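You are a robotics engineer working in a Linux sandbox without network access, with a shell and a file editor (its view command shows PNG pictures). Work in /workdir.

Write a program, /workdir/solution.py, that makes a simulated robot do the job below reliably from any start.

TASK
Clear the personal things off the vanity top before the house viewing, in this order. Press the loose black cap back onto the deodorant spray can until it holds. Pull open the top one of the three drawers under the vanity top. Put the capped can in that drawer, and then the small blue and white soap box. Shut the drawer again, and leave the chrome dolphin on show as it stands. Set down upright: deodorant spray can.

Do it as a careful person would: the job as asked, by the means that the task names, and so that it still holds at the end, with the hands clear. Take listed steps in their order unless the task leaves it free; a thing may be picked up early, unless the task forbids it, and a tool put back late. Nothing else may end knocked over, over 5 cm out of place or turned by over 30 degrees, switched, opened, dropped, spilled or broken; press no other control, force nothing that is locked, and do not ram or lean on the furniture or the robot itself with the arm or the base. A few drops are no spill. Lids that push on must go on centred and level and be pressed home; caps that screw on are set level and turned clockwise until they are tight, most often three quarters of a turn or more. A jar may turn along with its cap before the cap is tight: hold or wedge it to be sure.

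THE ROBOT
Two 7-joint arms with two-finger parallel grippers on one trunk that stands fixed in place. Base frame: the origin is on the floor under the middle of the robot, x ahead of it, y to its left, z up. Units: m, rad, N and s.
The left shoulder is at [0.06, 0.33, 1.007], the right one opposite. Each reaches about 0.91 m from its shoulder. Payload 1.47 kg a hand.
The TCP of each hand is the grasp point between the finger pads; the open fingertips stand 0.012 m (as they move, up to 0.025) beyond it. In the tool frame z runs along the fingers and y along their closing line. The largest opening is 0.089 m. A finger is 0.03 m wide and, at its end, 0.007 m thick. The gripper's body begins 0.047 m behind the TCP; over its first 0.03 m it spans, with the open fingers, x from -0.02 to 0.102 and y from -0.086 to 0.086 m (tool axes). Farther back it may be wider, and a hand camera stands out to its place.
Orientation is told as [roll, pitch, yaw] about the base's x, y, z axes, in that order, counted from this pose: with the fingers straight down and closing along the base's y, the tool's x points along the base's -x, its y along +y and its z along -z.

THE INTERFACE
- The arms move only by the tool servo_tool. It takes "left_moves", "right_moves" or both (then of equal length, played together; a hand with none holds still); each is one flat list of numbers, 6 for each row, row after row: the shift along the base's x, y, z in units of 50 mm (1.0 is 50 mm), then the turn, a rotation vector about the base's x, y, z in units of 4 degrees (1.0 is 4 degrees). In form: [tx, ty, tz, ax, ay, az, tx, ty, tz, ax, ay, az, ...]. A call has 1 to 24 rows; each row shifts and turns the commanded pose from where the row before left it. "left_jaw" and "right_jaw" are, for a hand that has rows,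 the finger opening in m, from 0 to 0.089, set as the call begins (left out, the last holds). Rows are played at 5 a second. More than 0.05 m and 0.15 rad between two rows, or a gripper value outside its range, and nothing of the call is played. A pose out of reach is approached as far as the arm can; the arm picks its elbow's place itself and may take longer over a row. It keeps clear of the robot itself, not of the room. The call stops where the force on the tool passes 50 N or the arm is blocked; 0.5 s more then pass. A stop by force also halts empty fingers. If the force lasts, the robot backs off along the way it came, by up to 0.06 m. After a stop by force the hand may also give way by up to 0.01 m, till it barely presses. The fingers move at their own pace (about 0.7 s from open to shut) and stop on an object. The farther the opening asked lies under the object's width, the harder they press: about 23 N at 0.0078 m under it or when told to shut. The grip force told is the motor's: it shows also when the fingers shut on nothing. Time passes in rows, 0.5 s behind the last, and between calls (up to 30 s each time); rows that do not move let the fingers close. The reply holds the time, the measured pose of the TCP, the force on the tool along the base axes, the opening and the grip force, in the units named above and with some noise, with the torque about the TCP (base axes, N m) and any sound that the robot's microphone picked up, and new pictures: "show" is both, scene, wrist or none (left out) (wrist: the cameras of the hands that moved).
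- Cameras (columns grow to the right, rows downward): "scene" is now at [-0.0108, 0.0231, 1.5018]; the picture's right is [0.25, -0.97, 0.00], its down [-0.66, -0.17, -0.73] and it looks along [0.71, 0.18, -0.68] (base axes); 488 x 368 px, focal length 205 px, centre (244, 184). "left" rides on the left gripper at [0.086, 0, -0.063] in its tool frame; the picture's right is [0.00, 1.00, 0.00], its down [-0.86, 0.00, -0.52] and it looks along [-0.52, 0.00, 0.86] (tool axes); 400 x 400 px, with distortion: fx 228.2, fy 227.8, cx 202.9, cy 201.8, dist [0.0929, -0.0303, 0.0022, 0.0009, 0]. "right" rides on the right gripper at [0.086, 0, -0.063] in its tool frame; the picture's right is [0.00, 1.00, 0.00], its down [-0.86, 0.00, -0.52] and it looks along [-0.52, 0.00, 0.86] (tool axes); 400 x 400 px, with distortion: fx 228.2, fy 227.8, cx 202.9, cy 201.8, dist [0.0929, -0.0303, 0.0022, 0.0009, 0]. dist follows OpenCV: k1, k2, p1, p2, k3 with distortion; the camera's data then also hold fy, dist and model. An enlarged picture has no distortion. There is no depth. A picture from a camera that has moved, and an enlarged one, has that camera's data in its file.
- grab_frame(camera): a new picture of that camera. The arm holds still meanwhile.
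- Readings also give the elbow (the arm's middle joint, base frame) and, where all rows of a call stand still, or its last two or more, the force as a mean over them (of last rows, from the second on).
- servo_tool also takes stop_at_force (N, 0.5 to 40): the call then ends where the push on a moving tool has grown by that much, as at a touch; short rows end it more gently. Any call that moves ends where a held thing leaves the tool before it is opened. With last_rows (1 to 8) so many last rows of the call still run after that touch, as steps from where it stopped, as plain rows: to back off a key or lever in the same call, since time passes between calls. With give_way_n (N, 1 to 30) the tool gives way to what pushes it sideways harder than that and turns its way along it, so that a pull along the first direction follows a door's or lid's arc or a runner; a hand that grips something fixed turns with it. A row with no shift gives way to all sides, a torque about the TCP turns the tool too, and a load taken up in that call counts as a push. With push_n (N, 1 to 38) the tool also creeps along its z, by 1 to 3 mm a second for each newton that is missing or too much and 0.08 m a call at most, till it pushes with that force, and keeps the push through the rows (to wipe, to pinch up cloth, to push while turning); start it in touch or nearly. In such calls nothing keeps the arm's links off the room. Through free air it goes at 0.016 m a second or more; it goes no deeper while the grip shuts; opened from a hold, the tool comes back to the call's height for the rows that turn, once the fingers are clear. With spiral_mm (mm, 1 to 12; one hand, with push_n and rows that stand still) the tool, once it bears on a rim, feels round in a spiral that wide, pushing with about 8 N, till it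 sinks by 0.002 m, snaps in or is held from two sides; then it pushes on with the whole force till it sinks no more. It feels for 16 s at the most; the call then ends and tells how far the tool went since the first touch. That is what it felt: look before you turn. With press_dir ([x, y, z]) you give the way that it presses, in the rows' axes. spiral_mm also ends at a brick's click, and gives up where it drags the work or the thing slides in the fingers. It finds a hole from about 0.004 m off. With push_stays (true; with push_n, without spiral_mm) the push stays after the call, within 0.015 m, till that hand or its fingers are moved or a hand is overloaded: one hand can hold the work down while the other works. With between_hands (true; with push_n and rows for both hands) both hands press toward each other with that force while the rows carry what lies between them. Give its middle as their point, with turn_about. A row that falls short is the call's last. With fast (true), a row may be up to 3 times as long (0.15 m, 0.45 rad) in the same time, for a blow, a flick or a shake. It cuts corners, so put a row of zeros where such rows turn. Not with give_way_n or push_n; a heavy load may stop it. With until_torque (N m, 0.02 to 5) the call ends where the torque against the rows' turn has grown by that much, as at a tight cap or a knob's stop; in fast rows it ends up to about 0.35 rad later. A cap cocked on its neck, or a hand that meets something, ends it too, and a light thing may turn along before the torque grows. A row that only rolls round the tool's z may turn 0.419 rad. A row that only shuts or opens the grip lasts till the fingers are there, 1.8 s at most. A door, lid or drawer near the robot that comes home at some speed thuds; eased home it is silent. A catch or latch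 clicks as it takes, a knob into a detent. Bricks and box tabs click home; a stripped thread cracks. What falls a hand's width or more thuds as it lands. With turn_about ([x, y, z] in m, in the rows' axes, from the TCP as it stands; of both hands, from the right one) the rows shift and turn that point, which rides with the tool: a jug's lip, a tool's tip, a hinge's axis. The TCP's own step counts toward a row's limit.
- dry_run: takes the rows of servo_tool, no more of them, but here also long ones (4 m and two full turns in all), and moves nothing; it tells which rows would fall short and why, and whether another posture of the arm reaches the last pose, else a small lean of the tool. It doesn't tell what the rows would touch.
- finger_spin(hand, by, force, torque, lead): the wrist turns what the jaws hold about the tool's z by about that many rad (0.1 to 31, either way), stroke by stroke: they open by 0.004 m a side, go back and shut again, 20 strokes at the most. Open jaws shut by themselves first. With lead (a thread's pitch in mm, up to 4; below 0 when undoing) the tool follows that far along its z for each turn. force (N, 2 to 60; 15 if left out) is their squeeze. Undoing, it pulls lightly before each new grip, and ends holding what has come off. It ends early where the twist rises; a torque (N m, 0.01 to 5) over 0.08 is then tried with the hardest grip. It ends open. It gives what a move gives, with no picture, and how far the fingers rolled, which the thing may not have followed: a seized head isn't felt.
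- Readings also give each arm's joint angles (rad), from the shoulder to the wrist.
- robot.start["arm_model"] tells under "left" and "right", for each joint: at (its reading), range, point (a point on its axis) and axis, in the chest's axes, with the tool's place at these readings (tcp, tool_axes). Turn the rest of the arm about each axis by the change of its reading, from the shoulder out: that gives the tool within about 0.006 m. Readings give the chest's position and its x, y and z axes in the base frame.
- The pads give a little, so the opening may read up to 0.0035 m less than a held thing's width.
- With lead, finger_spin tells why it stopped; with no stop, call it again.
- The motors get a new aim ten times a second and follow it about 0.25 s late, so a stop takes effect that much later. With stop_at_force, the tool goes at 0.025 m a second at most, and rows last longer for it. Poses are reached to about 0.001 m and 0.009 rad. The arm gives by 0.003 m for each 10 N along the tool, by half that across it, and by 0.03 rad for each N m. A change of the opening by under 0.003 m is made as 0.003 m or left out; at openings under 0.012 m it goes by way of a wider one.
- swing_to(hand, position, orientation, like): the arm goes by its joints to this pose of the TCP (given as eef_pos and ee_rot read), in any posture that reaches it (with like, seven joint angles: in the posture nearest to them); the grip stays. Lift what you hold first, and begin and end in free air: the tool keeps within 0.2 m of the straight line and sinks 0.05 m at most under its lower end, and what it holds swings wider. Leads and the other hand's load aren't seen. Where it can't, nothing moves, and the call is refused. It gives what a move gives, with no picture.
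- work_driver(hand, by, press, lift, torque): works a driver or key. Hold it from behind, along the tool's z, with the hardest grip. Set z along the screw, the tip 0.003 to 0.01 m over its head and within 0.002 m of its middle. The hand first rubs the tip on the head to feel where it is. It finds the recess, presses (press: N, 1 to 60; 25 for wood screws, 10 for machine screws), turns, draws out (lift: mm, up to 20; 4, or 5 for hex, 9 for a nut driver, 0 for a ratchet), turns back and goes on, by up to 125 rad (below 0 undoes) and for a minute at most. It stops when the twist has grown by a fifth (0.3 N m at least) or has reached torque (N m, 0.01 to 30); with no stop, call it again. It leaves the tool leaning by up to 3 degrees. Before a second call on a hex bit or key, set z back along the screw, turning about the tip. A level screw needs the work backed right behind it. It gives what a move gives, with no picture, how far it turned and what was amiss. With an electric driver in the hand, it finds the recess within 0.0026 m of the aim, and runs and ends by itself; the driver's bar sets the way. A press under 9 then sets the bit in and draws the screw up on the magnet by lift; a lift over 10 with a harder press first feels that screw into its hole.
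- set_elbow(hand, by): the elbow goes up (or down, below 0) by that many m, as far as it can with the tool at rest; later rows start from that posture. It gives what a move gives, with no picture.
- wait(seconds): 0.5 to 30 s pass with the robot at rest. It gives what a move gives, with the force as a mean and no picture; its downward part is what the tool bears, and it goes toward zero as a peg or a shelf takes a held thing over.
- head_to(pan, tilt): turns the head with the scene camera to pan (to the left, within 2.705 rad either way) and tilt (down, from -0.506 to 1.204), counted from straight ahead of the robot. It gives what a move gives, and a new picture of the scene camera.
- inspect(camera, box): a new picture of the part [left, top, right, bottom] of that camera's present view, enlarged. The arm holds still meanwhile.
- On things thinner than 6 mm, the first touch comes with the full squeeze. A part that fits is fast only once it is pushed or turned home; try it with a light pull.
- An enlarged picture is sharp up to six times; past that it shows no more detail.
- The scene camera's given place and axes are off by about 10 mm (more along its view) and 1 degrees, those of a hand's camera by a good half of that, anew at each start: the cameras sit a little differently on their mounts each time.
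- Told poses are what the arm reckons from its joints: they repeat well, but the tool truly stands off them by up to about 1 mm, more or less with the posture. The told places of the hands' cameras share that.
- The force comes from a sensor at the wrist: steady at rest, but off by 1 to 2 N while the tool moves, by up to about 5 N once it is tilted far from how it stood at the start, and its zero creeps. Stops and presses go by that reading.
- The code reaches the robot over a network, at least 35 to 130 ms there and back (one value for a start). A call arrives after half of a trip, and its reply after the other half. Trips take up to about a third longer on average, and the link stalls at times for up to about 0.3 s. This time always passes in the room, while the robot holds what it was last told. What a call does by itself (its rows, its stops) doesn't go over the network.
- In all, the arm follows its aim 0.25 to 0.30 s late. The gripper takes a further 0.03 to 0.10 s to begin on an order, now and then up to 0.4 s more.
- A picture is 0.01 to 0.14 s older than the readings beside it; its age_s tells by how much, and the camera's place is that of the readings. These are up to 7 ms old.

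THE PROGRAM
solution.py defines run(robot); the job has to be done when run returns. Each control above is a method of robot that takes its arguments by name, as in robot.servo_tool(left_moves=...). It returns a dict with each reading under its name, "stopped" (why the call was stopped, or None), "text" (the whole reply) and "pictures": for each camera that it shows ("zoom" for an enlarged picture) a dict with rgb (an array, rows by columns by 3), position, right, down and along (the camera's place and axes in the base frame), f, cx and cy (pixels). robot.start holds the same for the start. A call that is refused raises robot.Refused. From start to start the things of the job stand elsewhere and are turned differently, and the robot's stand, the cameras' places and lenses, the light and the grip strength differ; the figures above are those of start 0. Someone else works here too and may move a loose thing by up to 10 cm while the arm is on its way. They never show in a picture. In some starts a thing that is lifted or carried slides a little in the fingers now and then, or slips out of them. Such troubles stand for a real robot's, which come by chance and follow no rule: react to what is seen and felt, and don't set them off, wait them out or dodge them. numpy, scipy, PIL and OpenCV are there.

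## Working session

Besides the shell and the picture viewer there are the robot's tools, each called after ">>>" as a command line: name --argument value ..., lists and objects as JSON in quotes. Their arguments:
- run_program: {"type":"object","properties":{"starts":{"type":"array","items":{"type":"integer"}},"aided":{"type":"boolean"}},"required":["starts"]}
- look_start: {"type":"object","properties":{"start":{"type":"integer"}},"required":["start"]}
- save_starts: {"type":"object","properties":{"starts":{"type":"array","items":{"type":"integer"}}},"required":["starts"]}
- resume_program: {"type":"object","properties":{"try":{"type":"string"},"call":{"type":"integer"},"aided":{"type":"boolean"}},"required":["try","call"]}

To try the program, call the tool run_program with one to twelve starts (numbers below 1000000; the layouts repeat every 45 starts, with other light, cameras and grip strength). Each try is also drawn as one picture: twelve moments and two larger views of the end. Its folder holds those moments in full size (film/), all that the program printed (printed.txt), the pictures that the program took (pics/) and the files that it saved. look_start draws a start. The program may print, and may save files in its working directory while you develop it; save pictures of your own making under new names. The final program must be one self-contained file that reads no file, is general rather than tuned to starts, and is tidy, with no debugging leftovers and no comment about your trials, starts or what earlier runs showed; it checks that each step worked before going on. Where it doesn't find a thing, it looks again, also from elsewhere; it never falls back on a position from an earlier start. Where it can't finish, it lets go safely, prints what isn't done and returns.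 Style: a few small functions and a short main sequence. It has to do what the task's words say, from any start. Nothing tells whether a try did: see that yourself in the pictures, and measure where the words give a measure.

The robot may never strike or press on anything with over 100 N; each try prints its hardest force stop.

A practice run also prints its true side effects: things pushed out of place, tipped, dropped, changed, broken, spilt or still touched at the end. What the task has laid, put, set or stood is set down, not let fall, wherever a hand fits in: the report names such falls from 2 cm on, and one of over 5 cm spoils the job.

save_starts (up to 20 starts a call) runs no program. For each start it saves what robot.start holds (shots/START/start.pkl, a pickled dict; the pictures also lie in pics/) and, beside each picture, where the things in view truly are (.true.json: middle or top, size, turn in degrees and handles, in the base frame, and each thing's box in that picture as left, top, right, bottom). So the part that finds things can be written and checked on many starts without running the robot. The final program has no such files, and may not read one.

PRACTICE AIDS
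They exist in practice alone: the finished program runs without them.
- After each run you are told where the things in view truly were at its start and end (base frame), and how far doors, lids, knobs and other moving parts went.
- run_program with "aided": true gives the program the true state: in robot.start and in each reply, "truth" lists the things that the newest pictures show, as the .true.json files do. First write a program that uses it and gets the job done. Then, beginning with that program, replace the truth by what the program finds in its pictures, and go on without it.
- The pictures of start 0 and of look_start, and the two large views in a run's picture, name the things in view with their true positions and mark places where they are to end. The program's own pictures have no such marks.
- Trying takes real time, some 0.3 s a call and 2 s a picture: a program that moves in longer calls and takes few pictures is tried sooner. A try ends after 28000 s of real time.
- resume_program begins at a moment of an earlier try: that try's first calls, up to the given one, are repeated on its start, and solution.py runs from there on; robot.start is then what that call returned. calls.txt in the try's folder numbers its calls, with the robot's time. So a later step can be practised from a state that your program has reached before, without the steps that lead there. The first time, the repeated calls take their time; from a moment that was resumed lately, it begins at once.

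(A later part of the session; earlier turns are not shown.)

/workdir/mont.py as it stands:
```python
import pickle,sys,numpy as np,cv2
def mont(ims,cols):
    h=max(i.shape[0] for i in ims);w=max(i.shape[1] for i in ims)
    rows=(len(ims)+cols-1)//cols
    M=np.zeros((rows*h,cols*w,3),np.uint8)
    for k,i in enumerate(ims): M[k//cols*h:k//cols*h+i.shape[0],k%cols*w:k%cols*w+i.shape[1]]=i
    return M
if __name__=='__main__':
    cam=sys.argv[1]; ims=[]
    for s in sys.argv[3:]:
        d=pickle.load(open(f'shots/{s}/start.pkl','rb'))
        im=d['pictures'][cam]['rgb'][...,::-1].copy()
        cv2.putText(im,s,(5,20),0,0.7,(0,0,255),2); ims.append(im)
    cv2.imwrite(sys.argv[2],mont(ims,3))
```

View /workdir/v/a.png

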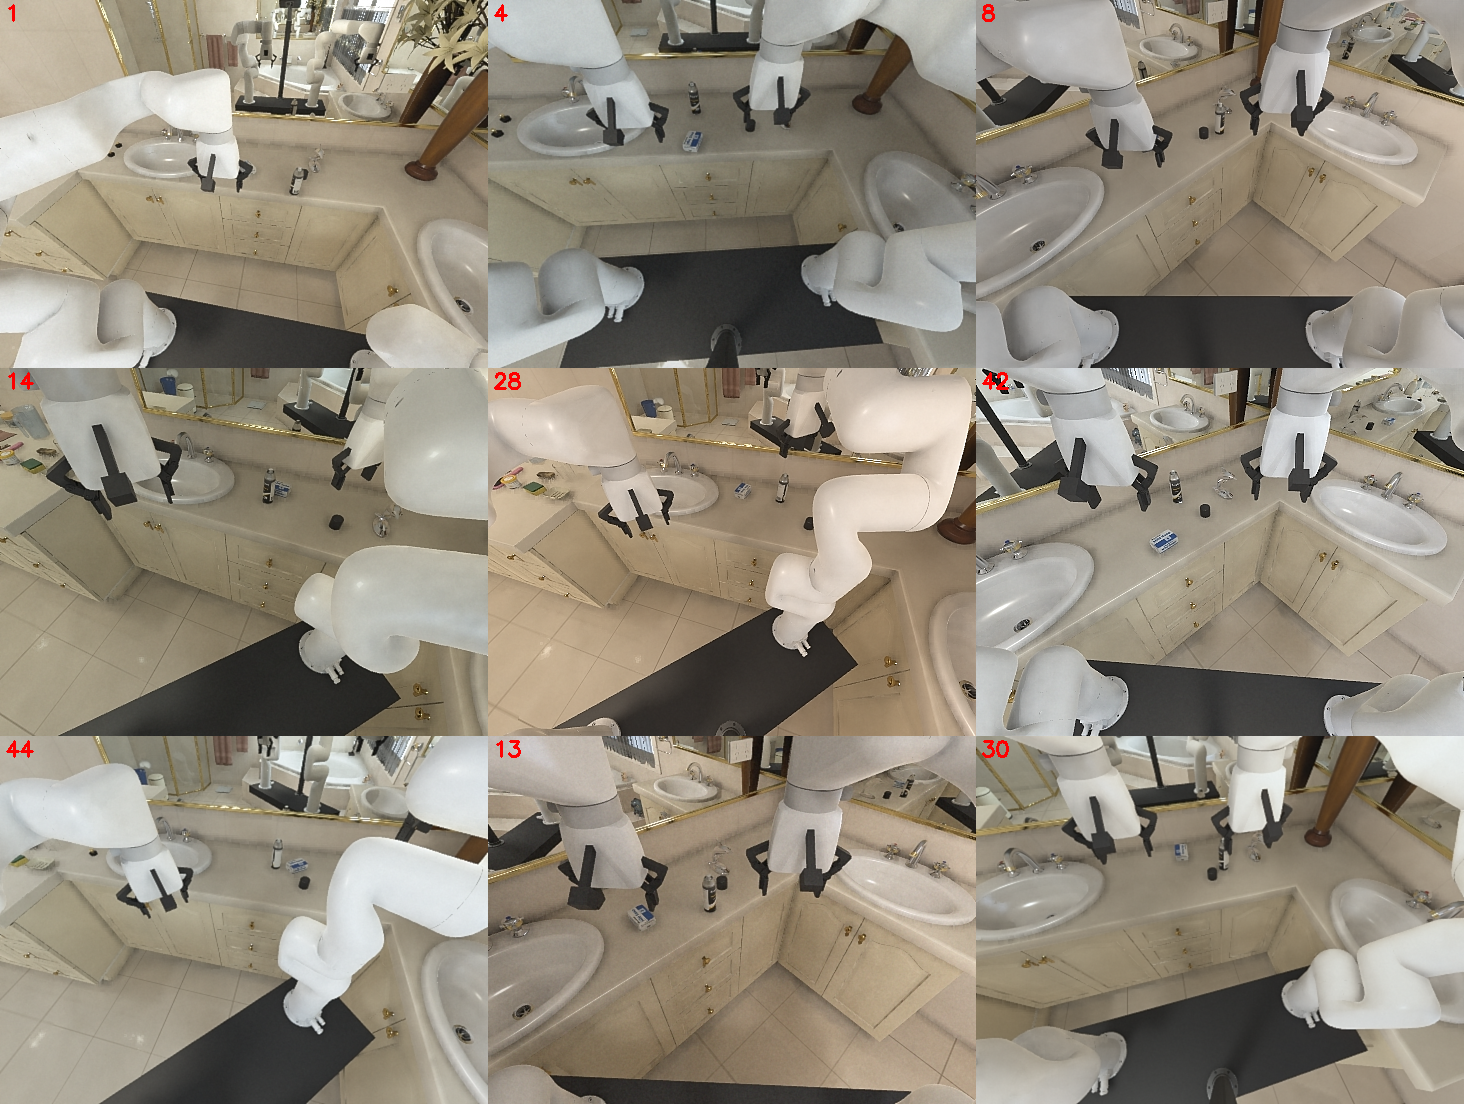

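View /workdir/v/b.png

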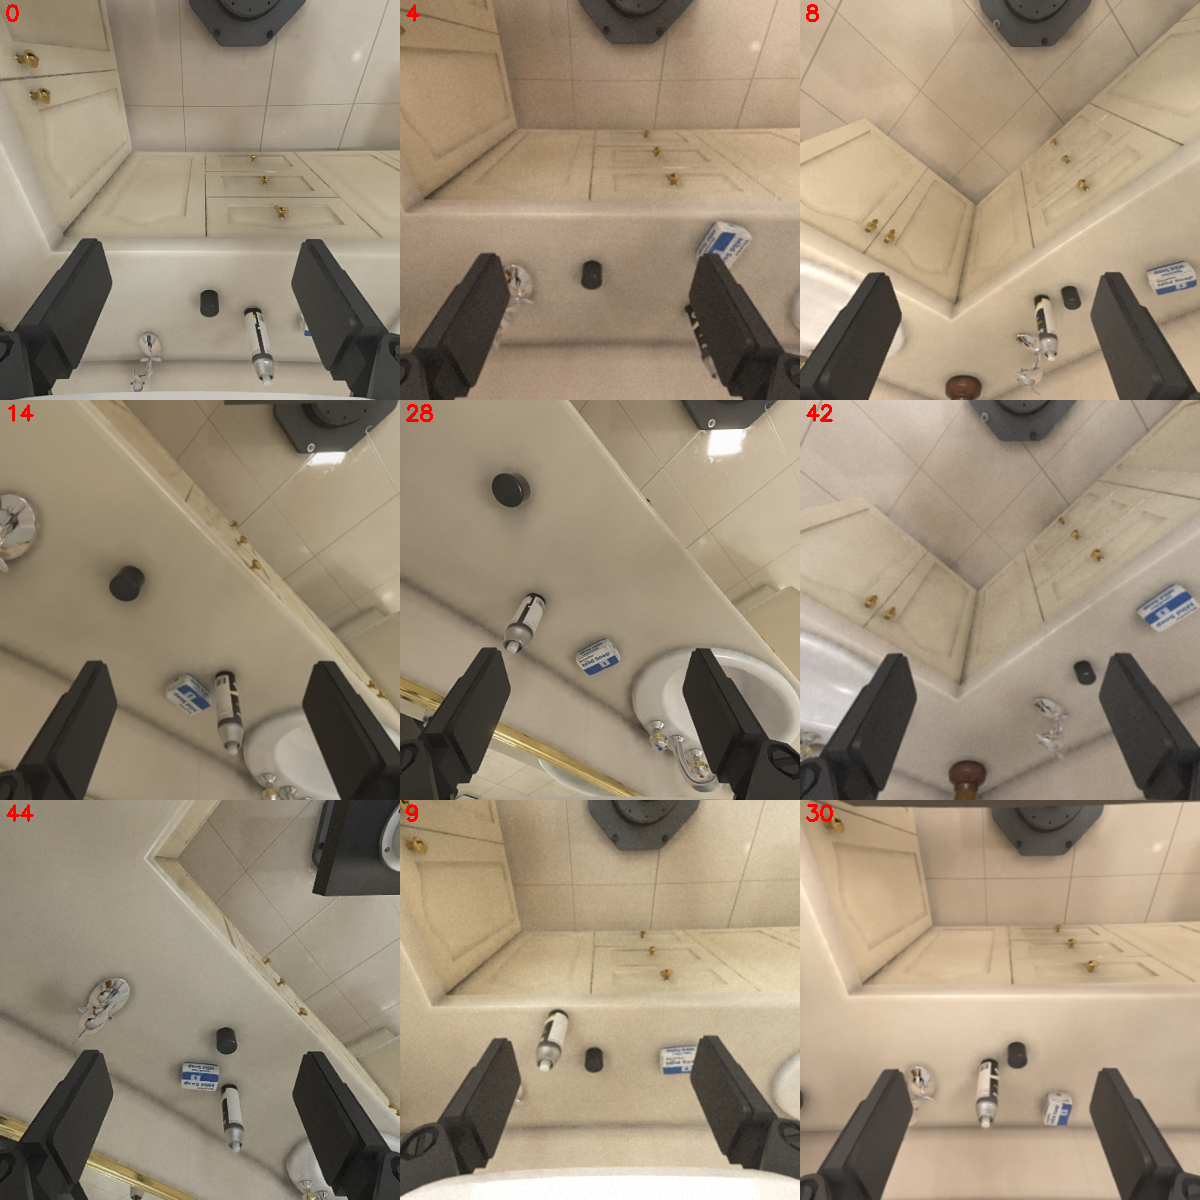

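```bash
cd /workdir; cat > lib0.py <<'E'
import numpy as np, pickle, cv2
from scipy.spatial.transform import Rotation as Rot
R0=np.diag([-1.,1,-1])
def rot(v): return cv2.Rodrigues(np.asarray(v,float))[0]
def rvec(R): return Rot.from_matrix(R).as_rotvec()
def tool(az,tilt,roll=0):
    """fingers tilted toward azimuth az; camera on the far/top side for roll 0"""
    return rot([0,0,az])@rot([0,-tilt,0])@rot([0,0,np.pi+roll])@R0
class Arm:
    def __init__(s,start,h):
        m=start['arm_model'][h]; C=np.array(start['chest axes']).T; o=np.array(start['chest position'])
        s.at=np.array(m['at']); s.lim=np.array(m['range'])
        s.P=np.array(m['point'])@C.T+o; s.A=np.array(m['axis'])@C.T; s.A/=np.linalg.norm(s.A,axis=1)[:,None]
        s.tcp=C@m['tcp']+o; s.R=C@np.array(m['tool_axes']).T
    def fk(s,q):
        R=np.eye(3);t=np.zeros(3);P=[];A=[]
        for i in range(7):
            P.append(R@s.P[i]+t);A.append(R@s.A[i])
            r=rot(s.A[i]*(q[i]-s.at[i])); t=t+R@(s.P[i]-r@s.P[i]); R=R@r
        return R@s.tcp+t,R@s.R,np.array(P),np.array(A)
    def ik(s,p,R,q0,n=60):
        q=np.array(q0,float)
        for _ in range(n):
            pp,RR,P,A=s.fk(q)
            e=np.r_[p-pp,0.3*cv2.Rodrigues(R@RR.T)[0].ravel()]
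            if np.linalg.norm(e)<3e-4: return q,True
            J=np.vstack([np.cross(A,pp-P).T,0.3*A.T])
            d=J.T@np.linalg.solve(J@J.T+1e-4*np.eye(6),e)
            q=np.clip(q+d*min(1,0.4/np.abs(d).max()),s.lim[:,0]+.03,s.lim[:,1]-.03)
        return q,False
class Bot:
    def __init__(s,robot):
        s.r=robot; s.last=robot.start; s.log=[]
    def call(s,name,**k):
        o=getattr(s.r,name)(**k)
        if 'left_eef_pos' in o: s.last=o
        return o
    def pose(s,h):
        return np.array(s.last[h+'_eef_pos']),Rot.from_euler('xyz',s.last[h+'_ee_rot']).as_matrix()@R0
    def rows(s,h,p,R,step=0.04,astep=0.13):
        p0,Ra=s.pose(h); d=np.asarray(p)-p0; w=rvec((Ra if R is None else R)@Ra.T)
        n=int(max(1,np.ceil(np.linalg.norm(d)/step),np.ceil(np.linalg.norm(w)/astep)))
        return [np.r_[d/n/0.05,np.degrees(w)/n/4]]*n
    def go(s,h,p,R=None,jaw=None,step=0.04,astep=0.13,**k):
        rows=s.rows(h,p,R,step,astep)
        for i in range(0,len(rows),24):
            a={h+'_moves':[float(x) for x in np.ravel(rows[i:i+24])]}
            if jaw is not None:a[h+'_jaw']=jaw
            o=s.call('servo_tool',**a,**k)
            if o['stopped']: print('  stopped',o['stopped']);break
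        return o
    def jaw(s,h,w,n=3):
        return s.call('servo_tool',**{h+'_moves':[0.]*(6*n),h+'_jaw':w})
    def swing(s,h,p,R,like=None):
        k={} if like is None else {'like':[float(x) for x in like]}
        return s.call('swing_to',hand=h,position=[float(x) for x in p],orientation=[float(x) for x in Rot.from_matrix(R@R0).as_euler('xyz')],**k)
    def snap(s,cam,name,box=None):
        o=s.r.grab_frame(camera=cam) if box is None else s.r.inspect(camera=cam,box=[int(b) for b in box])
        pic=o['pictures'][cam if box is None else 'zoom']
        s.log.append(dict(name=name,cam=cam,pic=pic,state={k:v for k,v in s.last.items() if k not in('pictures','text')},truth=o.get('truth')))
        pickle.dump(s.log,open('log.pkl','wb'))
        return pic
    def show(s,h,tag=''):
        l=s.last
        print(tag,'t',l['t'],l[h+'_eef_pos'],l[h+'_ee_rot'],'F',l[h+'_force'],'T',l[h+'_torque'],'w',l[h+'_grip_width'],l[h+'_finger_force'],'q',l[h+'_joint angles'],l['stopped'],{k:v for k,v in l.items() if 'sound' in k})
def project(pic,P):
    d=np.asarray(P,float)-pic['position']; z=d@pic['along']; x=d@pic['right']/z; y=d@pic['down']/z
    if 'dist' in pic:
        k1,k2,p1,p2,k3=pic['dist']; r=x*x+y*y; g=1+k1*r+k2*r*r+k3*r**3
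        x,y=x*g+2*p1*x*y+p2*(r+2*x*x),y*g+p1*(r+2*y*y)+2*p2*x*y
    return np.stack([x*pic['f']+pic['cx'],y*pic.get('fy',pic['f'])+pic['cy']],-1)
def ray(pic,uv):
    uv=np.asarray(uv,float).reshape(-1,1,2)
    K=np.array([[pic['f'],0,pic['cx']],[0,pic.get('fy',pic['f']),pic['cy']],[0,0,1]])
    n=cv2.undistortPoints(uv,K,np.array(pic.get('dist',np.zeros(5)),float)).reshape(-1,2)
    return n[:,:1]*pic['right']+n[:,1:]*pic['down']+pic['along']
def onz(pic,uv,z):
    d=ray(pic,uv); return pic['position']+d*((z-pic['position'][2])/d[:,2:])
E
cat > solution.py <<'E'
import sys; sys.path.insert(0,'/workdir')
from lib0 import *
def run(robot):
    b=Bot(robot)
    print(robot.start.get('truth'))
    for h,sg in(('left',1),('right',-1)):
        arm=Arm(robot.start,h)
        p=np.array([0.33,sg*0.55,1.2]); R=tool(sg*0.3,0.3)
        q,ok=arm.ik(p,R,[0,-0.3,0,1.7,0,1.6,0]); print(q,ok)
        o=b.swing(h,p,R,q); print(o['text'])
    o=b.call('head_to',pan=0.0,tilt=0.75); print(o.keys())
    pic=b.snap('scene','s')
    z=b.snap('scene','z',[170,110,330,230]); print({k:v for k,v in z.items() if k!='rgb'},z['rgb'].shape)
    z=b.snap('scene','z',[210,120,300,180]); print({k:v for k,v in z.items() if k!='rgb'},z['rgb'].shape)
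    z=b.snap('scene','z',[180,180,280,280]); print({k:v for k,v in z.items() if k!='rgb'},z['rgb'].shape)
    h='right'
    b.go(h,[0.62,-0.15,1.12],tool(0.3,0.9)); b.show(h)
    b.snap(h,'a'); z=b.snap(h,'z',[0,0,400,400]); print({k:v for k,v in z.items() if k!='rgb'},z['rgb'].shape)
    b.go(h,[0.76,-0.07,1.08],tool(0.3,0.9)); b.show(h)
    b.snap(h,'a'); z=b.snap(h,'z',[100,50,300,250])
    b.go(h,[0.82,-0.04,1.06],tool(0.36,0.95)); b.show(h)
    b.snap(h,'a'); z=b.snap(h,'z',[100,100,300,300])
    b.go(h,[0.5,-0.1,1.1],tool(0.3,0.9)); b.show(h)
    b.go(h,[0.42,-0.05,0.92],tool(0.3,0.9)); b.show(h)
    b.snap(h,'a')
    b.call('head_to',pan=0.0,tilt=1.2)
    b.call('head_to',pan=-1.0,tilt=0.5)
    b.call('head_to',pan=1.0,tilt=0.5)
E
```

```text
(no output)
```

>>> run_program --starts '[0]' --aided true

```text
start 0: the program ran to its end; ended at 27 s after 22 calls; force stops 0; side effects: none; picture: runs/005_start0/film.png
truly, at the start (base frame, m): deodorant can middle [0.84, -0.035, 0.927], turned 92.0 degrees; vanity top drawer middle [0.793, 0.06, 0.638], slid to 0.0 (shut 0.0, open 0.293); soap box middle [0.851, 0.136, 0.867], turned 96.0 degrees
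truly, at the end (base frame, m): deodorant can middle [0.84, -0.035, 0.927], turned 92.0 degrees; vanity top drawer middle [0.793, 0.06, 0.638], slid to 0.0 (shut 0.0, open 0.293); soap box middle [0.851, 0.136, 0.867], turned 96.0 degrees; lid middle [0.78, -0.15, 0.871], turned 180.0 degrees
truly, parts that move: vanity top drawer slides from 0 (shut) to 293 (open) mm: 0 at the start, 0 to 0 on the way, 0 at the end
, -0.141, 1.477, -0.208]
right_elbow: [-0.0749, -0.3209, 1.2721]
chest position: [0.0001, -0.0, 1.007]
chest axes: [[1.0, 0.0, 0.0], [0.0, 1.0, 0.0], [0.0, 0.0, 1.0]]
head pan, tilt: [0.248, 0.749]
dict_keys(['stopped', 'text', 't', 'left_eef_pos', 'left_ee_rot', 'left_force', 'left_torque', 'left_grip_width', 'left_finger_force', 'left_joint angles', 'left_elbow', 'right_eef_pos', 'right_ee_rot', 'right_force', 'right_torque', 'right_grip_width', 'right_finger_force', 'right_joint angles', 'right_elbow', 'chest position', 'chest axes', 'head pan, tilt', 'truth', 'pictures'])
{'position': array([-0.0081,  0.    ,  1.5015]), 'right': array([ 4.e-04, -1.e+00,  0.e+00]), 'down': array([-6.829e-01, -3.000e-04, -7.305e-01]), 'along': array([ 7.305e-01,  3.000e-04, -6.829e-01]), 'f': 624.5, 'cx': 225.7, 'cy': 226.7, 'age_s': 0.046} (368, 488, 3)
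{'position': array([-0.0081,  0.    ,  1.5015]), 'right': array([ 4.e-04, -1.e+00,  0.e+00]), 'down': array([-6.829e-01, -3.000e-04, -7.305e-01]), 'along': array([ 7.305e-01,  3.000e-04, -6.829e-01]), 'f': 1110.3, 'cx': 184.4, 'cy': 368.4, 'age_s': 0.026} (368, 488, 3)
{'position': array([-0.0081,  0.    ,  1.5015]), 'right': array([ 4.e-04, -1.e+00,  0.e+00]), 'down': array([-6.829e-01, -2.000e-04, -7.305e-01]), 'along': array([ 7.305e-01,  3.000e-04, -6.829e-01]), 'f': 753.5, 'cx': 295.5, 'cy': 14.7, 'age_s': 0.03} (368, 488, 3)
 t 12.4 [0.6196, -0.1503, 1.1197] [-0.002, 0.897, -2.84] F [-0.7, -0.2, 0.4] T [0.01, -0.03, -0.01] w 0.0888 0.2 q [0.162, -0.152, 0.148, 2.203, 0.051, 0.192, -0.028] None {}
{'position': array([ 0.6244, -0.1494,  1.2267]), 'right': array([ 0.2994, -0.9541, -0.002 ]), 'down': array([-0.8948, -0.28  , -0.3478]), 'along': array([ 0.3312,  0.1059, -0.9376]), 'f': 239.1, 'cx': 203.0, 'cy': 202.6, 'age_s': 0.04} (400, 400, 3)
 t 14.3 [0.7602, -0.07, 1.0794] [0.003, 0.901, -2.838] F [-0.8, -0.3, 0.4] T [0.01, -0.03, 0.0] w 0.0888 0.0 q [0.241, 0.414, 0.122, 1.607, -0.316, 0.232, 0.3] None {}
 t 16.3 [0.8201, -0.0388, 1.0606] [-0.002, 0.95, -2.787] F [-0.6, -0.4, 0.5] T [0.02, -0.01, 0.0] w 0.0888 0.1 q [0.237, 0.679, 0.166, 1.288, -0.297, 0.237, 0.211] None {}
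 t 19.1 [0.499, -0.1004, 1.0999] [0.002, 0.904, -2.838] F [-0.6, 0.3, 0.5] T [-0.04, 0.01, -0.05] w 0.0888 0.3 q [0.407, -0.45, 0.058, 2.503, -0.513, 0.22, 0.618] None {}
 t 20.9 [0.4207, -0.05, 0.9203] [-0.002, 0.902, -2.847] F [-1.0, -0.2, 0.3] T [0.0, -0.04, -0.01] w 0.0888 0.1 q [-0.597, -0.665, 1.232, 2.803, -0.613, -0.353, 1.223] None {}
```

```bash
cd /workdir; ls runs/005_start0 runs/005_start0/pics runs/005_start0/film; cat runs/005_start0/calls.txt; cat > ml.py <<'E'
import sys,pickle,cv2
from mont import mont
L=pickle.load(open(sys.argv[1]+'/log.pkl','rb'))
idx=[int(i) for i in sys.argv[3:]] or range(len(L))
ims=[]
for i in idx:
    im=L[i]['pic']['rgb'][...,::-1].copy(); cv2.putText(im,f"{i} {L[i]['name']}",(5,20),0,0.6,(0,0,255),2); ims.append(im)
cv2.imwrite('v/a.png',mont(ims,int(sys.argv[2])))
E
python3 ml.py runs/005_start0 3
```

```text
runs/005_start0:
calls.txt
film
film.png
log.pkl
pics
printed.txt
solution.py

runs/005_start0/film:
00_0s.png
01_7s.png
02_8s.png
03_8s.png
04_8s.png
05_14s.png
06_21s.png
07_22s.png
08_24s.png
09_24s.png
10_26s.png
11_27s.png

runs/005_start0/pics:
000_left.json
000_left.png
000_right.json
000_right.png
000_scene.json
000_scene.png
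004_scene.json
004_scene.png
005_scene.json
005_scene.png
006_zoom.json
006_zoom.png
007_zoom.json
007_zoom.png
008_zoom.json
008_zoom.png
010_right.json
010_right.png
011_zoom.json
011_zoom.png
014_right.json
014_right.png
015_zoom.json
015_zoom.png
017_right.json
017_right.png
018_zoom.json
018_zoom.png
022_right.json
022_right.png
023_scene.json
023_scene.png
024_scene.json
024_scene.png
025_scene.json
025_scene.png
1 3.4 s swing_to
2 6.8 s swing_to
3 8.0 s head_to
4 8.1 s grab_frame
5 8.2 s inspect
6 8.2 s inspect
7 8.3 s inspect
8 12.4 s servo_tool
9 12.5 s grab_frame
10 12.6 s inspect
11 14.3 s servo_tool
12 14.4 s grab_frame
13 14.5 s inspect
14 16.3 s servo_tool
15 16.4 s grab_frame
16 16.5 s inspect
17 19.1 s servo_tool
18 20.9 s servo_tool
19 20.9 s grab_frame
20 22.3 s head_to
21 24.1 s head_to
22 26.5 s head_to
```

View /workdir/v/a.png

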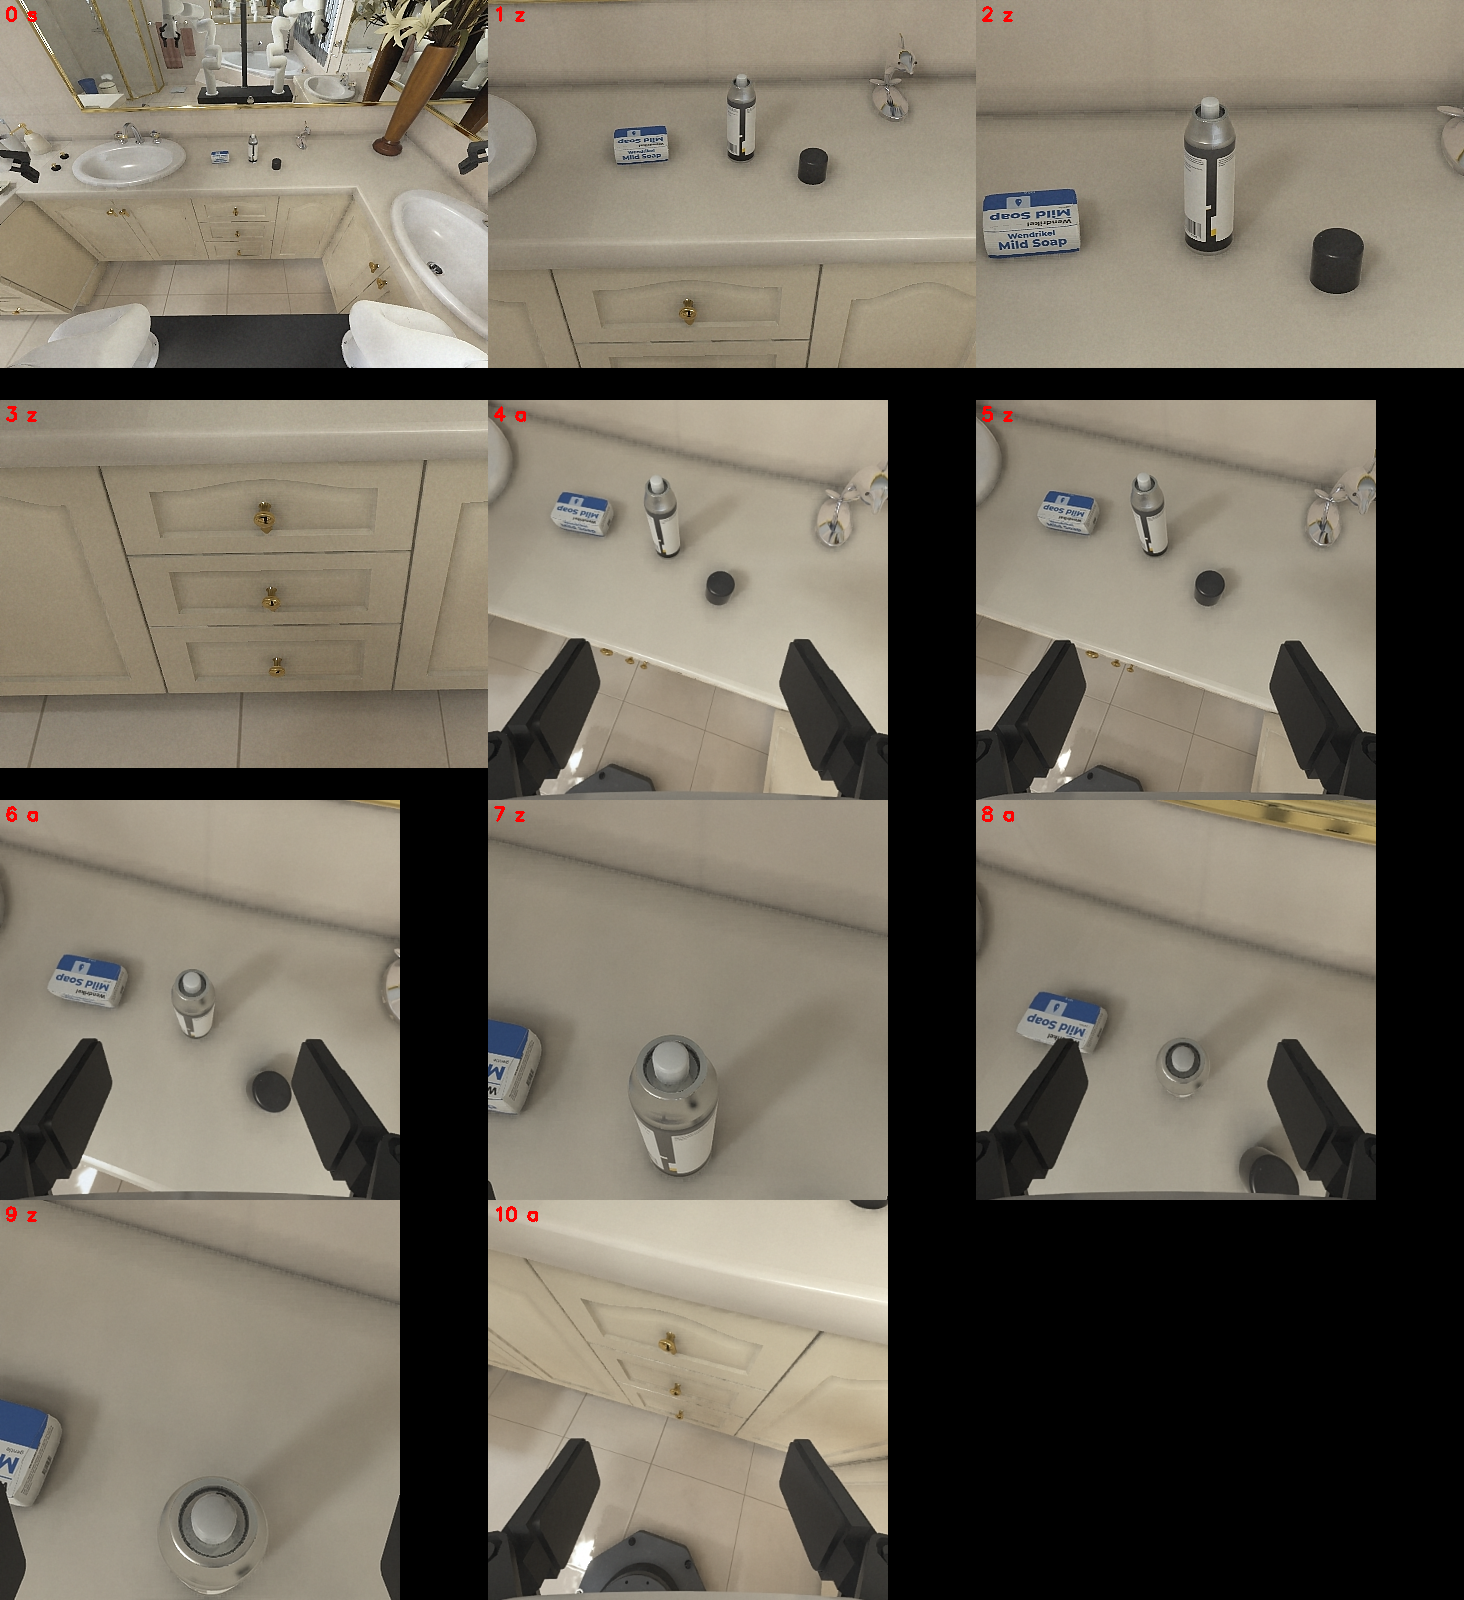

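View /workdir/runs/005_start0/film.png

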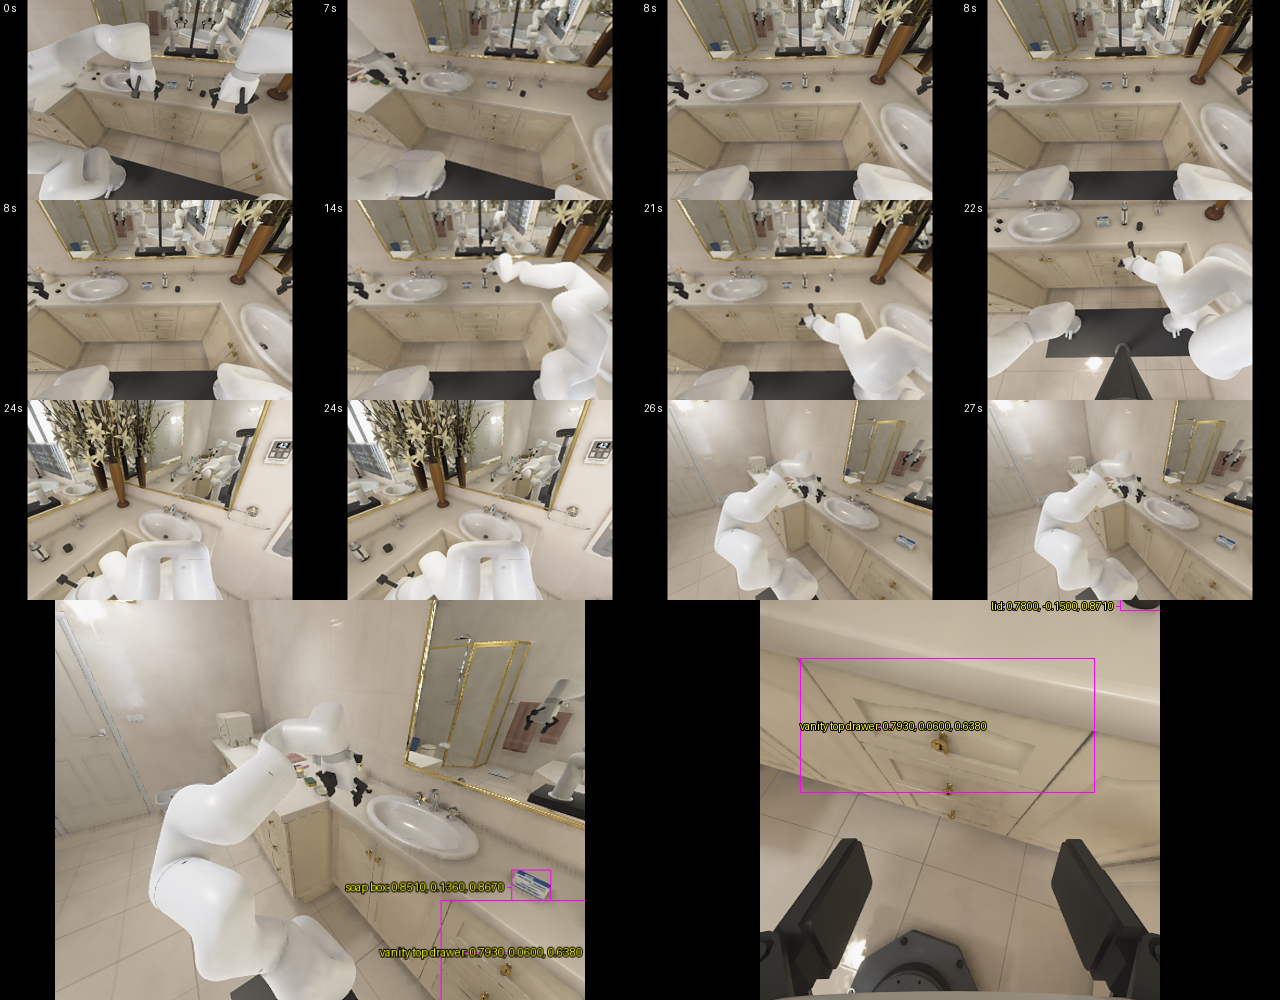

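```bash
cd /workdir; cat > solution.py <<'E'
import sys; sys.path.insert(0,'/workdir')
from lib0 import *
def zoom_at(b,cam,P,half,name):
    pic=b.r.grab_frame(camera=cam)['pictures'][cam]
    u,v=project(pic,P); return b.snap(cam,name,[u-half,v-half,u+half,v+half])
def run(robot):
    b=Bot(robot)
    T={t['name']:t for t in robot.start['truth']['things']} if isinstance(robot.start['truth'],dict) else {t['name']:t for t in robot.start['truth']}
    K=np.array(T['vanity top drawer']['handles'][0])
    for h,sg in(('left',1),('right',-1)):
        arm=Arm(robot.start,h)
        p=np.array([0.33,sg*0.45,1.2]); R=tool(sg*0.3,0.3)
        q,ok=arm.ik(p,R,[0,-0.3,0,1.7,0,1.6,0])
        o=b.swing(h,p,R,q)
    o=b.call('head_to',pan=0.0,tilt=0.9)
    h='right'
    b.go(h,K+[-0.15,-0.15,0.3],tool(0.6,0.9)); b.show(h)
    b.snap(h,'a')
    b.go(h,K+[-0.12,-0.12,-0.03],tool(0.9,1.3)); b.show(h)
    b.snap(h,'side'); zoom_at(b,h,K,40,'side')
    b.go(h,K+[-0.07,-0.10,-0.08],tool(1.2,1.5)); b.show(h)
    b.snap(h,'side'); zoom_at(b,h,K,40,'side')
    b.go(h,K+[-0.15,-0.1,0.0],tool(0.6,1.2)); b.show(h)
    b.go(h,K+[-0.08,0,0.0],tool(0.0,1.1)); b.show(h)
    b.snap(h,'front'); zoom_at(b,h,K,40,'front')
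    b.go(h,K+[-0.005,0,0.0],tool(0.0,1.25),jaw=0.06,stop_at_force=5); b.show(h)
    b.snap(h,'at')
    b.jaw(h,0.0,5); b.show(h)
    b.snap(h,'grip')
    for i in range(5):
        p,R=b.pose(h)
        b.go(h,p+[-0.055,0,0],tool(0,max(0.2,1.25-0.3*i)),step=0.012,astep=0.07); b.show(h)
    b.jaw(h,0.089,5); b.show(h)
    b.snap('scene','open'); zoom_at(b,'scene',K+[-0.1,0,0],70,'open')
    p,R=b.pose(h)
    b.go(h,p+[-0.03,0,0.25]); b.show(h); b.snap(h,'in')
    b.go(h,K+[-0.18,0,0.28],tool(0,0.55)); b.show(h); b.snap(h,'in')
    b.go(h,K+[-0.18,-0.12,0.25],tool(0.7,0.8)); b.show(h); b.snap(h,'in')
    b.go(h,K+[-0.15,0,0.2],tool(0,0.0),jaw=0.0); b.show(h); b.snap(h,'in')
    b.go(h,K+[-0.15,0,-0.05],tool(0,0.0),stop_at_force=4); b.show(h); b.snap(h,'in')
    b.go(h,K+[-0.15,0,-0.2],tool(0,0.0),stop_at_force=4); b.show(h)
    b.go(h,K+[-0.15,0,0.3],tool(0,0.0)); b.show(h)
    print(b.r.grab_frame(camera='scene')['truth'])
E
```

```text
(no output)
```

>>> run_program --starts '[0]' --aided true

```text
start 0: the program ran to its end; ended at 63 s after 44 calls; force stops 0; side effects: none; picture: runs/006_start0/film.png
truly, at the start (base frame, m): deodorant can middle [0.84, -0.035, 0.927], turned 92.0 degrees; vanity top drawer middle [0.793, 0.06, 0.638], slid to 0.0 (shut 0.0, open 0.293); soap box middle [0.851, 0.136, 0.867], turned 96.0 degrees
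truly, at the end (base frame, m): deodorant can middle [0.84, -0.035, 0.927], turned 92.0 degrees; vanity top drawer middle [0.793, 0.06, 0.638], slid to 0.0 (shut 0.0, open 0.293); soap box middle [0.851, 0.136, 0.867], turned 96.0 degrees; lid middle [0.78, -0.15, 0.871], turned 180.0 degrees
truly, parts that move: vanity top drawer slides from 0 (shut) to 293 (open) mm: 0 at the start, 0 to 0 on the way, 0 at the end; vanity middle drawer slides from 0 (shut) to 293 (open) mm: 0 at the start, 0 to 0 on the way, 0 at the end; vanity bottom drawer slides from 0 (shut) to 293 (open) mm: 0 at the start, 0 to 0 on the way, 0 at the end
None {}
 t 26.8 [0.5169, 0.0142, 0.6819] [-0.047, 1.072, -2.979] F [-0.8, -0.3, 0.5] T [0.01, 0.01, 0.01] w 0.0 18.8 q [3.061, -2.021, -1.85, 1.864, -0.007, -1.597, -1.403] None {}
 t 28.0 [0.5067, 0.012, 0.6829] [-0.051, 0.937, -3.012] F [-0.9, 0.0, 0.3] T [-0.01, -0.04, -0.02] w 0.0 18.6 q [3.063, -2.014, -1.768, 1.881, 0.157, -1.623, -1.449] None {}
 t 29.0 [0.5018, 0.0109, 0.6824] [-0.05, 0.873, -3.021] F [-0.7, -0.2, 0.3] T [0.02, -0.02, -0.01] w 0.0 19.0 q [3.063, -2.011, -1.731, 1.883, 0.232, -1.632, -1.468] None {}
 t 31.4 [0.5018, 0.0108, 0.6823] [-0.05, 0.873, -3.021] F [-0.7, -0.1, 0.3] T [0.02, -0.02, -0.01] w 0.0888 0.0 q [3.063, -2.011, -1.731, 1.883, 0.232, -1.632, -1.468] None {}
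 t 32.7 [0.4982, 0.0089, 0.7178] [-0.065, 0.869, -3.025] F [-0.4, -0.2, 0.3] T [0.0, 0.0, 0.0] w 0.0888 0.0 q [3.06, -1.869, -1.756, 1.969, 0.363, -1.655, -1.382] None {}
 t 33.6 [0.4978, 0.0091, 0.7233] [-0.066, 0.86, -3.026] F [-0.9, 0.0, 0.3] T [0.0, -0.05, -0.03] w 0.0888 0.0 q [3.06, -1.843, -1.756, 1.977, 0.396, -1.653, -1.37] None {}
 t 36.3 [0.4529, -0.0598, 0.9301] [-0.002, 0.803, -2.44] F [-0.8, -0.4, 0.8] T [-0.02, -0.02, -0.03] w 0.0888 0.2 q [2.461, -1.223, -1.288, 2.494, 1.218, -1.182, -1.798] None {}
 t 41.6 [0.4814, 0.0599, 0.8795] [0.002, -0.006, 3.141] F [-0.3, -0.1, -0.1] T [0.01, -0.05, 0.0] w 0.0 18.4 q [0.272, 0.497, 0.564, 1.714, -0.3, 1.023, 0.941] None {}
 t 52.2 [0.4823, 0.0594, 0.6304] [0.002, 0.003, -3.142] F [-0.2, 0.1, 0.0] T [-0.01, -0.03, -0.01] w 0.0 18.1 q [0.431, 0.976, 0.333, 1.688, -0.536, 0.569, 1.087] None {}
 t 58.9 [0.4812, 0.0596, 0.48] [0.002, 0.002, 3.142] F [-0.3, -0.3, 0.2] T [0.04, -0.05, -0.01] w 0.0 18.8 q [0.517, 1.4, 0.244, 1.361, -0.586, 0.454, 1.098] None {}
 t 62.9 [0.4827, 0.0602, 0.9801] [-0.001, 0.002, 3.142] F [-0.3, 0.1, -0.1] T [-0.02, -0.06, 0.0] w 0.0 18.3 q [0.264, 0.405, 0.599, 1.548, -0.234, 1.258, 0.895] None {}
[{'name': 'deodorant can', 'centre': [0.84, -0.035, 0.927], 'size': [0.048, 0.048, 0.154], 'yaw': 92.0, 'tilt': 0, 'foot_top_z': [0.85, 1.004]}, {'name': 'vanity top drawer', 'centre': [0.793, 0.06, 0.638], 'handles': [[0.632, 0.06, 0.68]], 'moves': 'slides', 'axis': [-1.0, 0.0, 0.0], 'now': 0.0, 'shut_open': [0.0, 0.293]}, {'name': 'soap box', 'centre': [0.851, 0.136, 0.867], 'size': [0.092, 0.062, 0.034], 'yaw': 96.0, 'tilt': 0, 'foot_top_z': [0.85, 0.884]}, {'name': 'lid', 'centre': [0.78, -0.15, 0.871], 'size': [0.048, 0.048, 0.043], 'yaw': 180.0, 'tilt': 0, 'foot_top_z': [0.85, 0.893]}]
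```

```bash
cd /workdir; head -c 2200 runs/006_start0/printed.txt; python3 ml.py runs/006_start0 4 1 2 3 4 5 6 8 10
```

```text
 t 11.7 [0.4828, -0.0894, 0.9803] [-0.007, 0.899, -2.546] F [-0.8, 0.2, 1.0] T [-0.07, 0.02, -0.07] w 0.0888 0.1 q [1.044, -0.281, -0.485, 2.742, 0.234, -0.257, -0.34] None {}
  stopped stopped in row 9 (right hand): the arm was blocked (forearm on something outside); the commanded pose is now the measured one
 t 15.4 [0.5065, -0.0603, 0.6817] [0.033, 1.255, -2.236] F [-0.9, -0.6, 1.1] T [-0.1, 0.06, -0.06] w 0.0888 0.1 q [2.69, -1.503, -2.543, 2.225, -0.728, -1.051, -0.866] stopped in row 9 (right hand): the arm was blocked (forearm on something outside); the commanded pose is now the measured one {}
  stopped stopped in row 2 (right hand): the arm was blocked (forearm on something outside); the commanded pose is now the measured one
 t 17.4 [0.5078, -0.0537, 0.6779] [0.028, 1.267, -2.206] F [-1.1, -0.5, 1.1] T [-0.1, 0.05, -0.09] w 0.0888 0.1 q [2.717, -1.504, -2.567, 2.178, -0.787, -1.037, -0.806] stopped in row 2 (right hand): the arm was blocked (forearm on something outside); the commanded pose is now the measured one {}
 t 18.8 [0.4822, -0.0404, 0.6799] [-0.007, 1.204, -2.546] F [-0.9, -0.3, 1.0] T [-0.07, 0.07, -0.05] w 0.0888 0.0 q [2.803, -1.676, -2.356, 2.271, -0.333, -1.375, -1.115] None {}
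 t 20.2 [0.5241, 0.0191, 0.6803] [-0.019, 1.14, -2.914] F [-1.0, -0.1, 0.2] T [0.0, -0.03, -0.02] w 0.0888 0.1 q [3.061, -2.018, -1.895, 1.841, -0.089, -1.559, -1.389] None {}
 t 21.8 [0.5271, 0.0188, 0.6811] [-0.019, 1.14, -2.914] F [-1.1, -0.1, 0.6] T [-0.02, 0.02, -0.03] w 0.06 0.2 q [3.06, -2.014, -1.894, 1.838, -0.086, -1.553, -1.389] None {}
 t 24.1 [0.5271, 0.0188, 0.6811] [-0.019, 1.14, -2.914] F [-1.2, -0.4, 0.5] T [0.0, 0.0, -0.01] w 0.0 18.7 q [3.06, -2.014, -1.894, 1.838, -0.086, -1.553, -1.389] None {}
 t 25.0 [0.526, 0.0178, 0.6811] [-0.019, 1.14, -2.925] F [-0.9, -0.3, 0.5] T [-0.01, 0.01, 0.0] w 0.0 18.7 q [3.063, -2.016, -1.892, 1.836, -0.086, -1.562, -1.388] None {}
 t 25.8 [0.5237, 0.0163, 0.6815] [-0.023, 1.131, -2.938] F [-0.8, -0.1, 0.3] T [0.0, -0.01, -0.02] w 0.0 18.6 q [3.063, -2.019, -1.887, 1.841, -0.075, -1.574, -1.388] None {}
 t 26.8 [0.5169, 0.0142, 0.6819] [-0.047, 1.072, -2.979] F [-0.8, -0.3, 0.5] T [0.01, 0.01, 0.01] w 0.0 18.8 q
```

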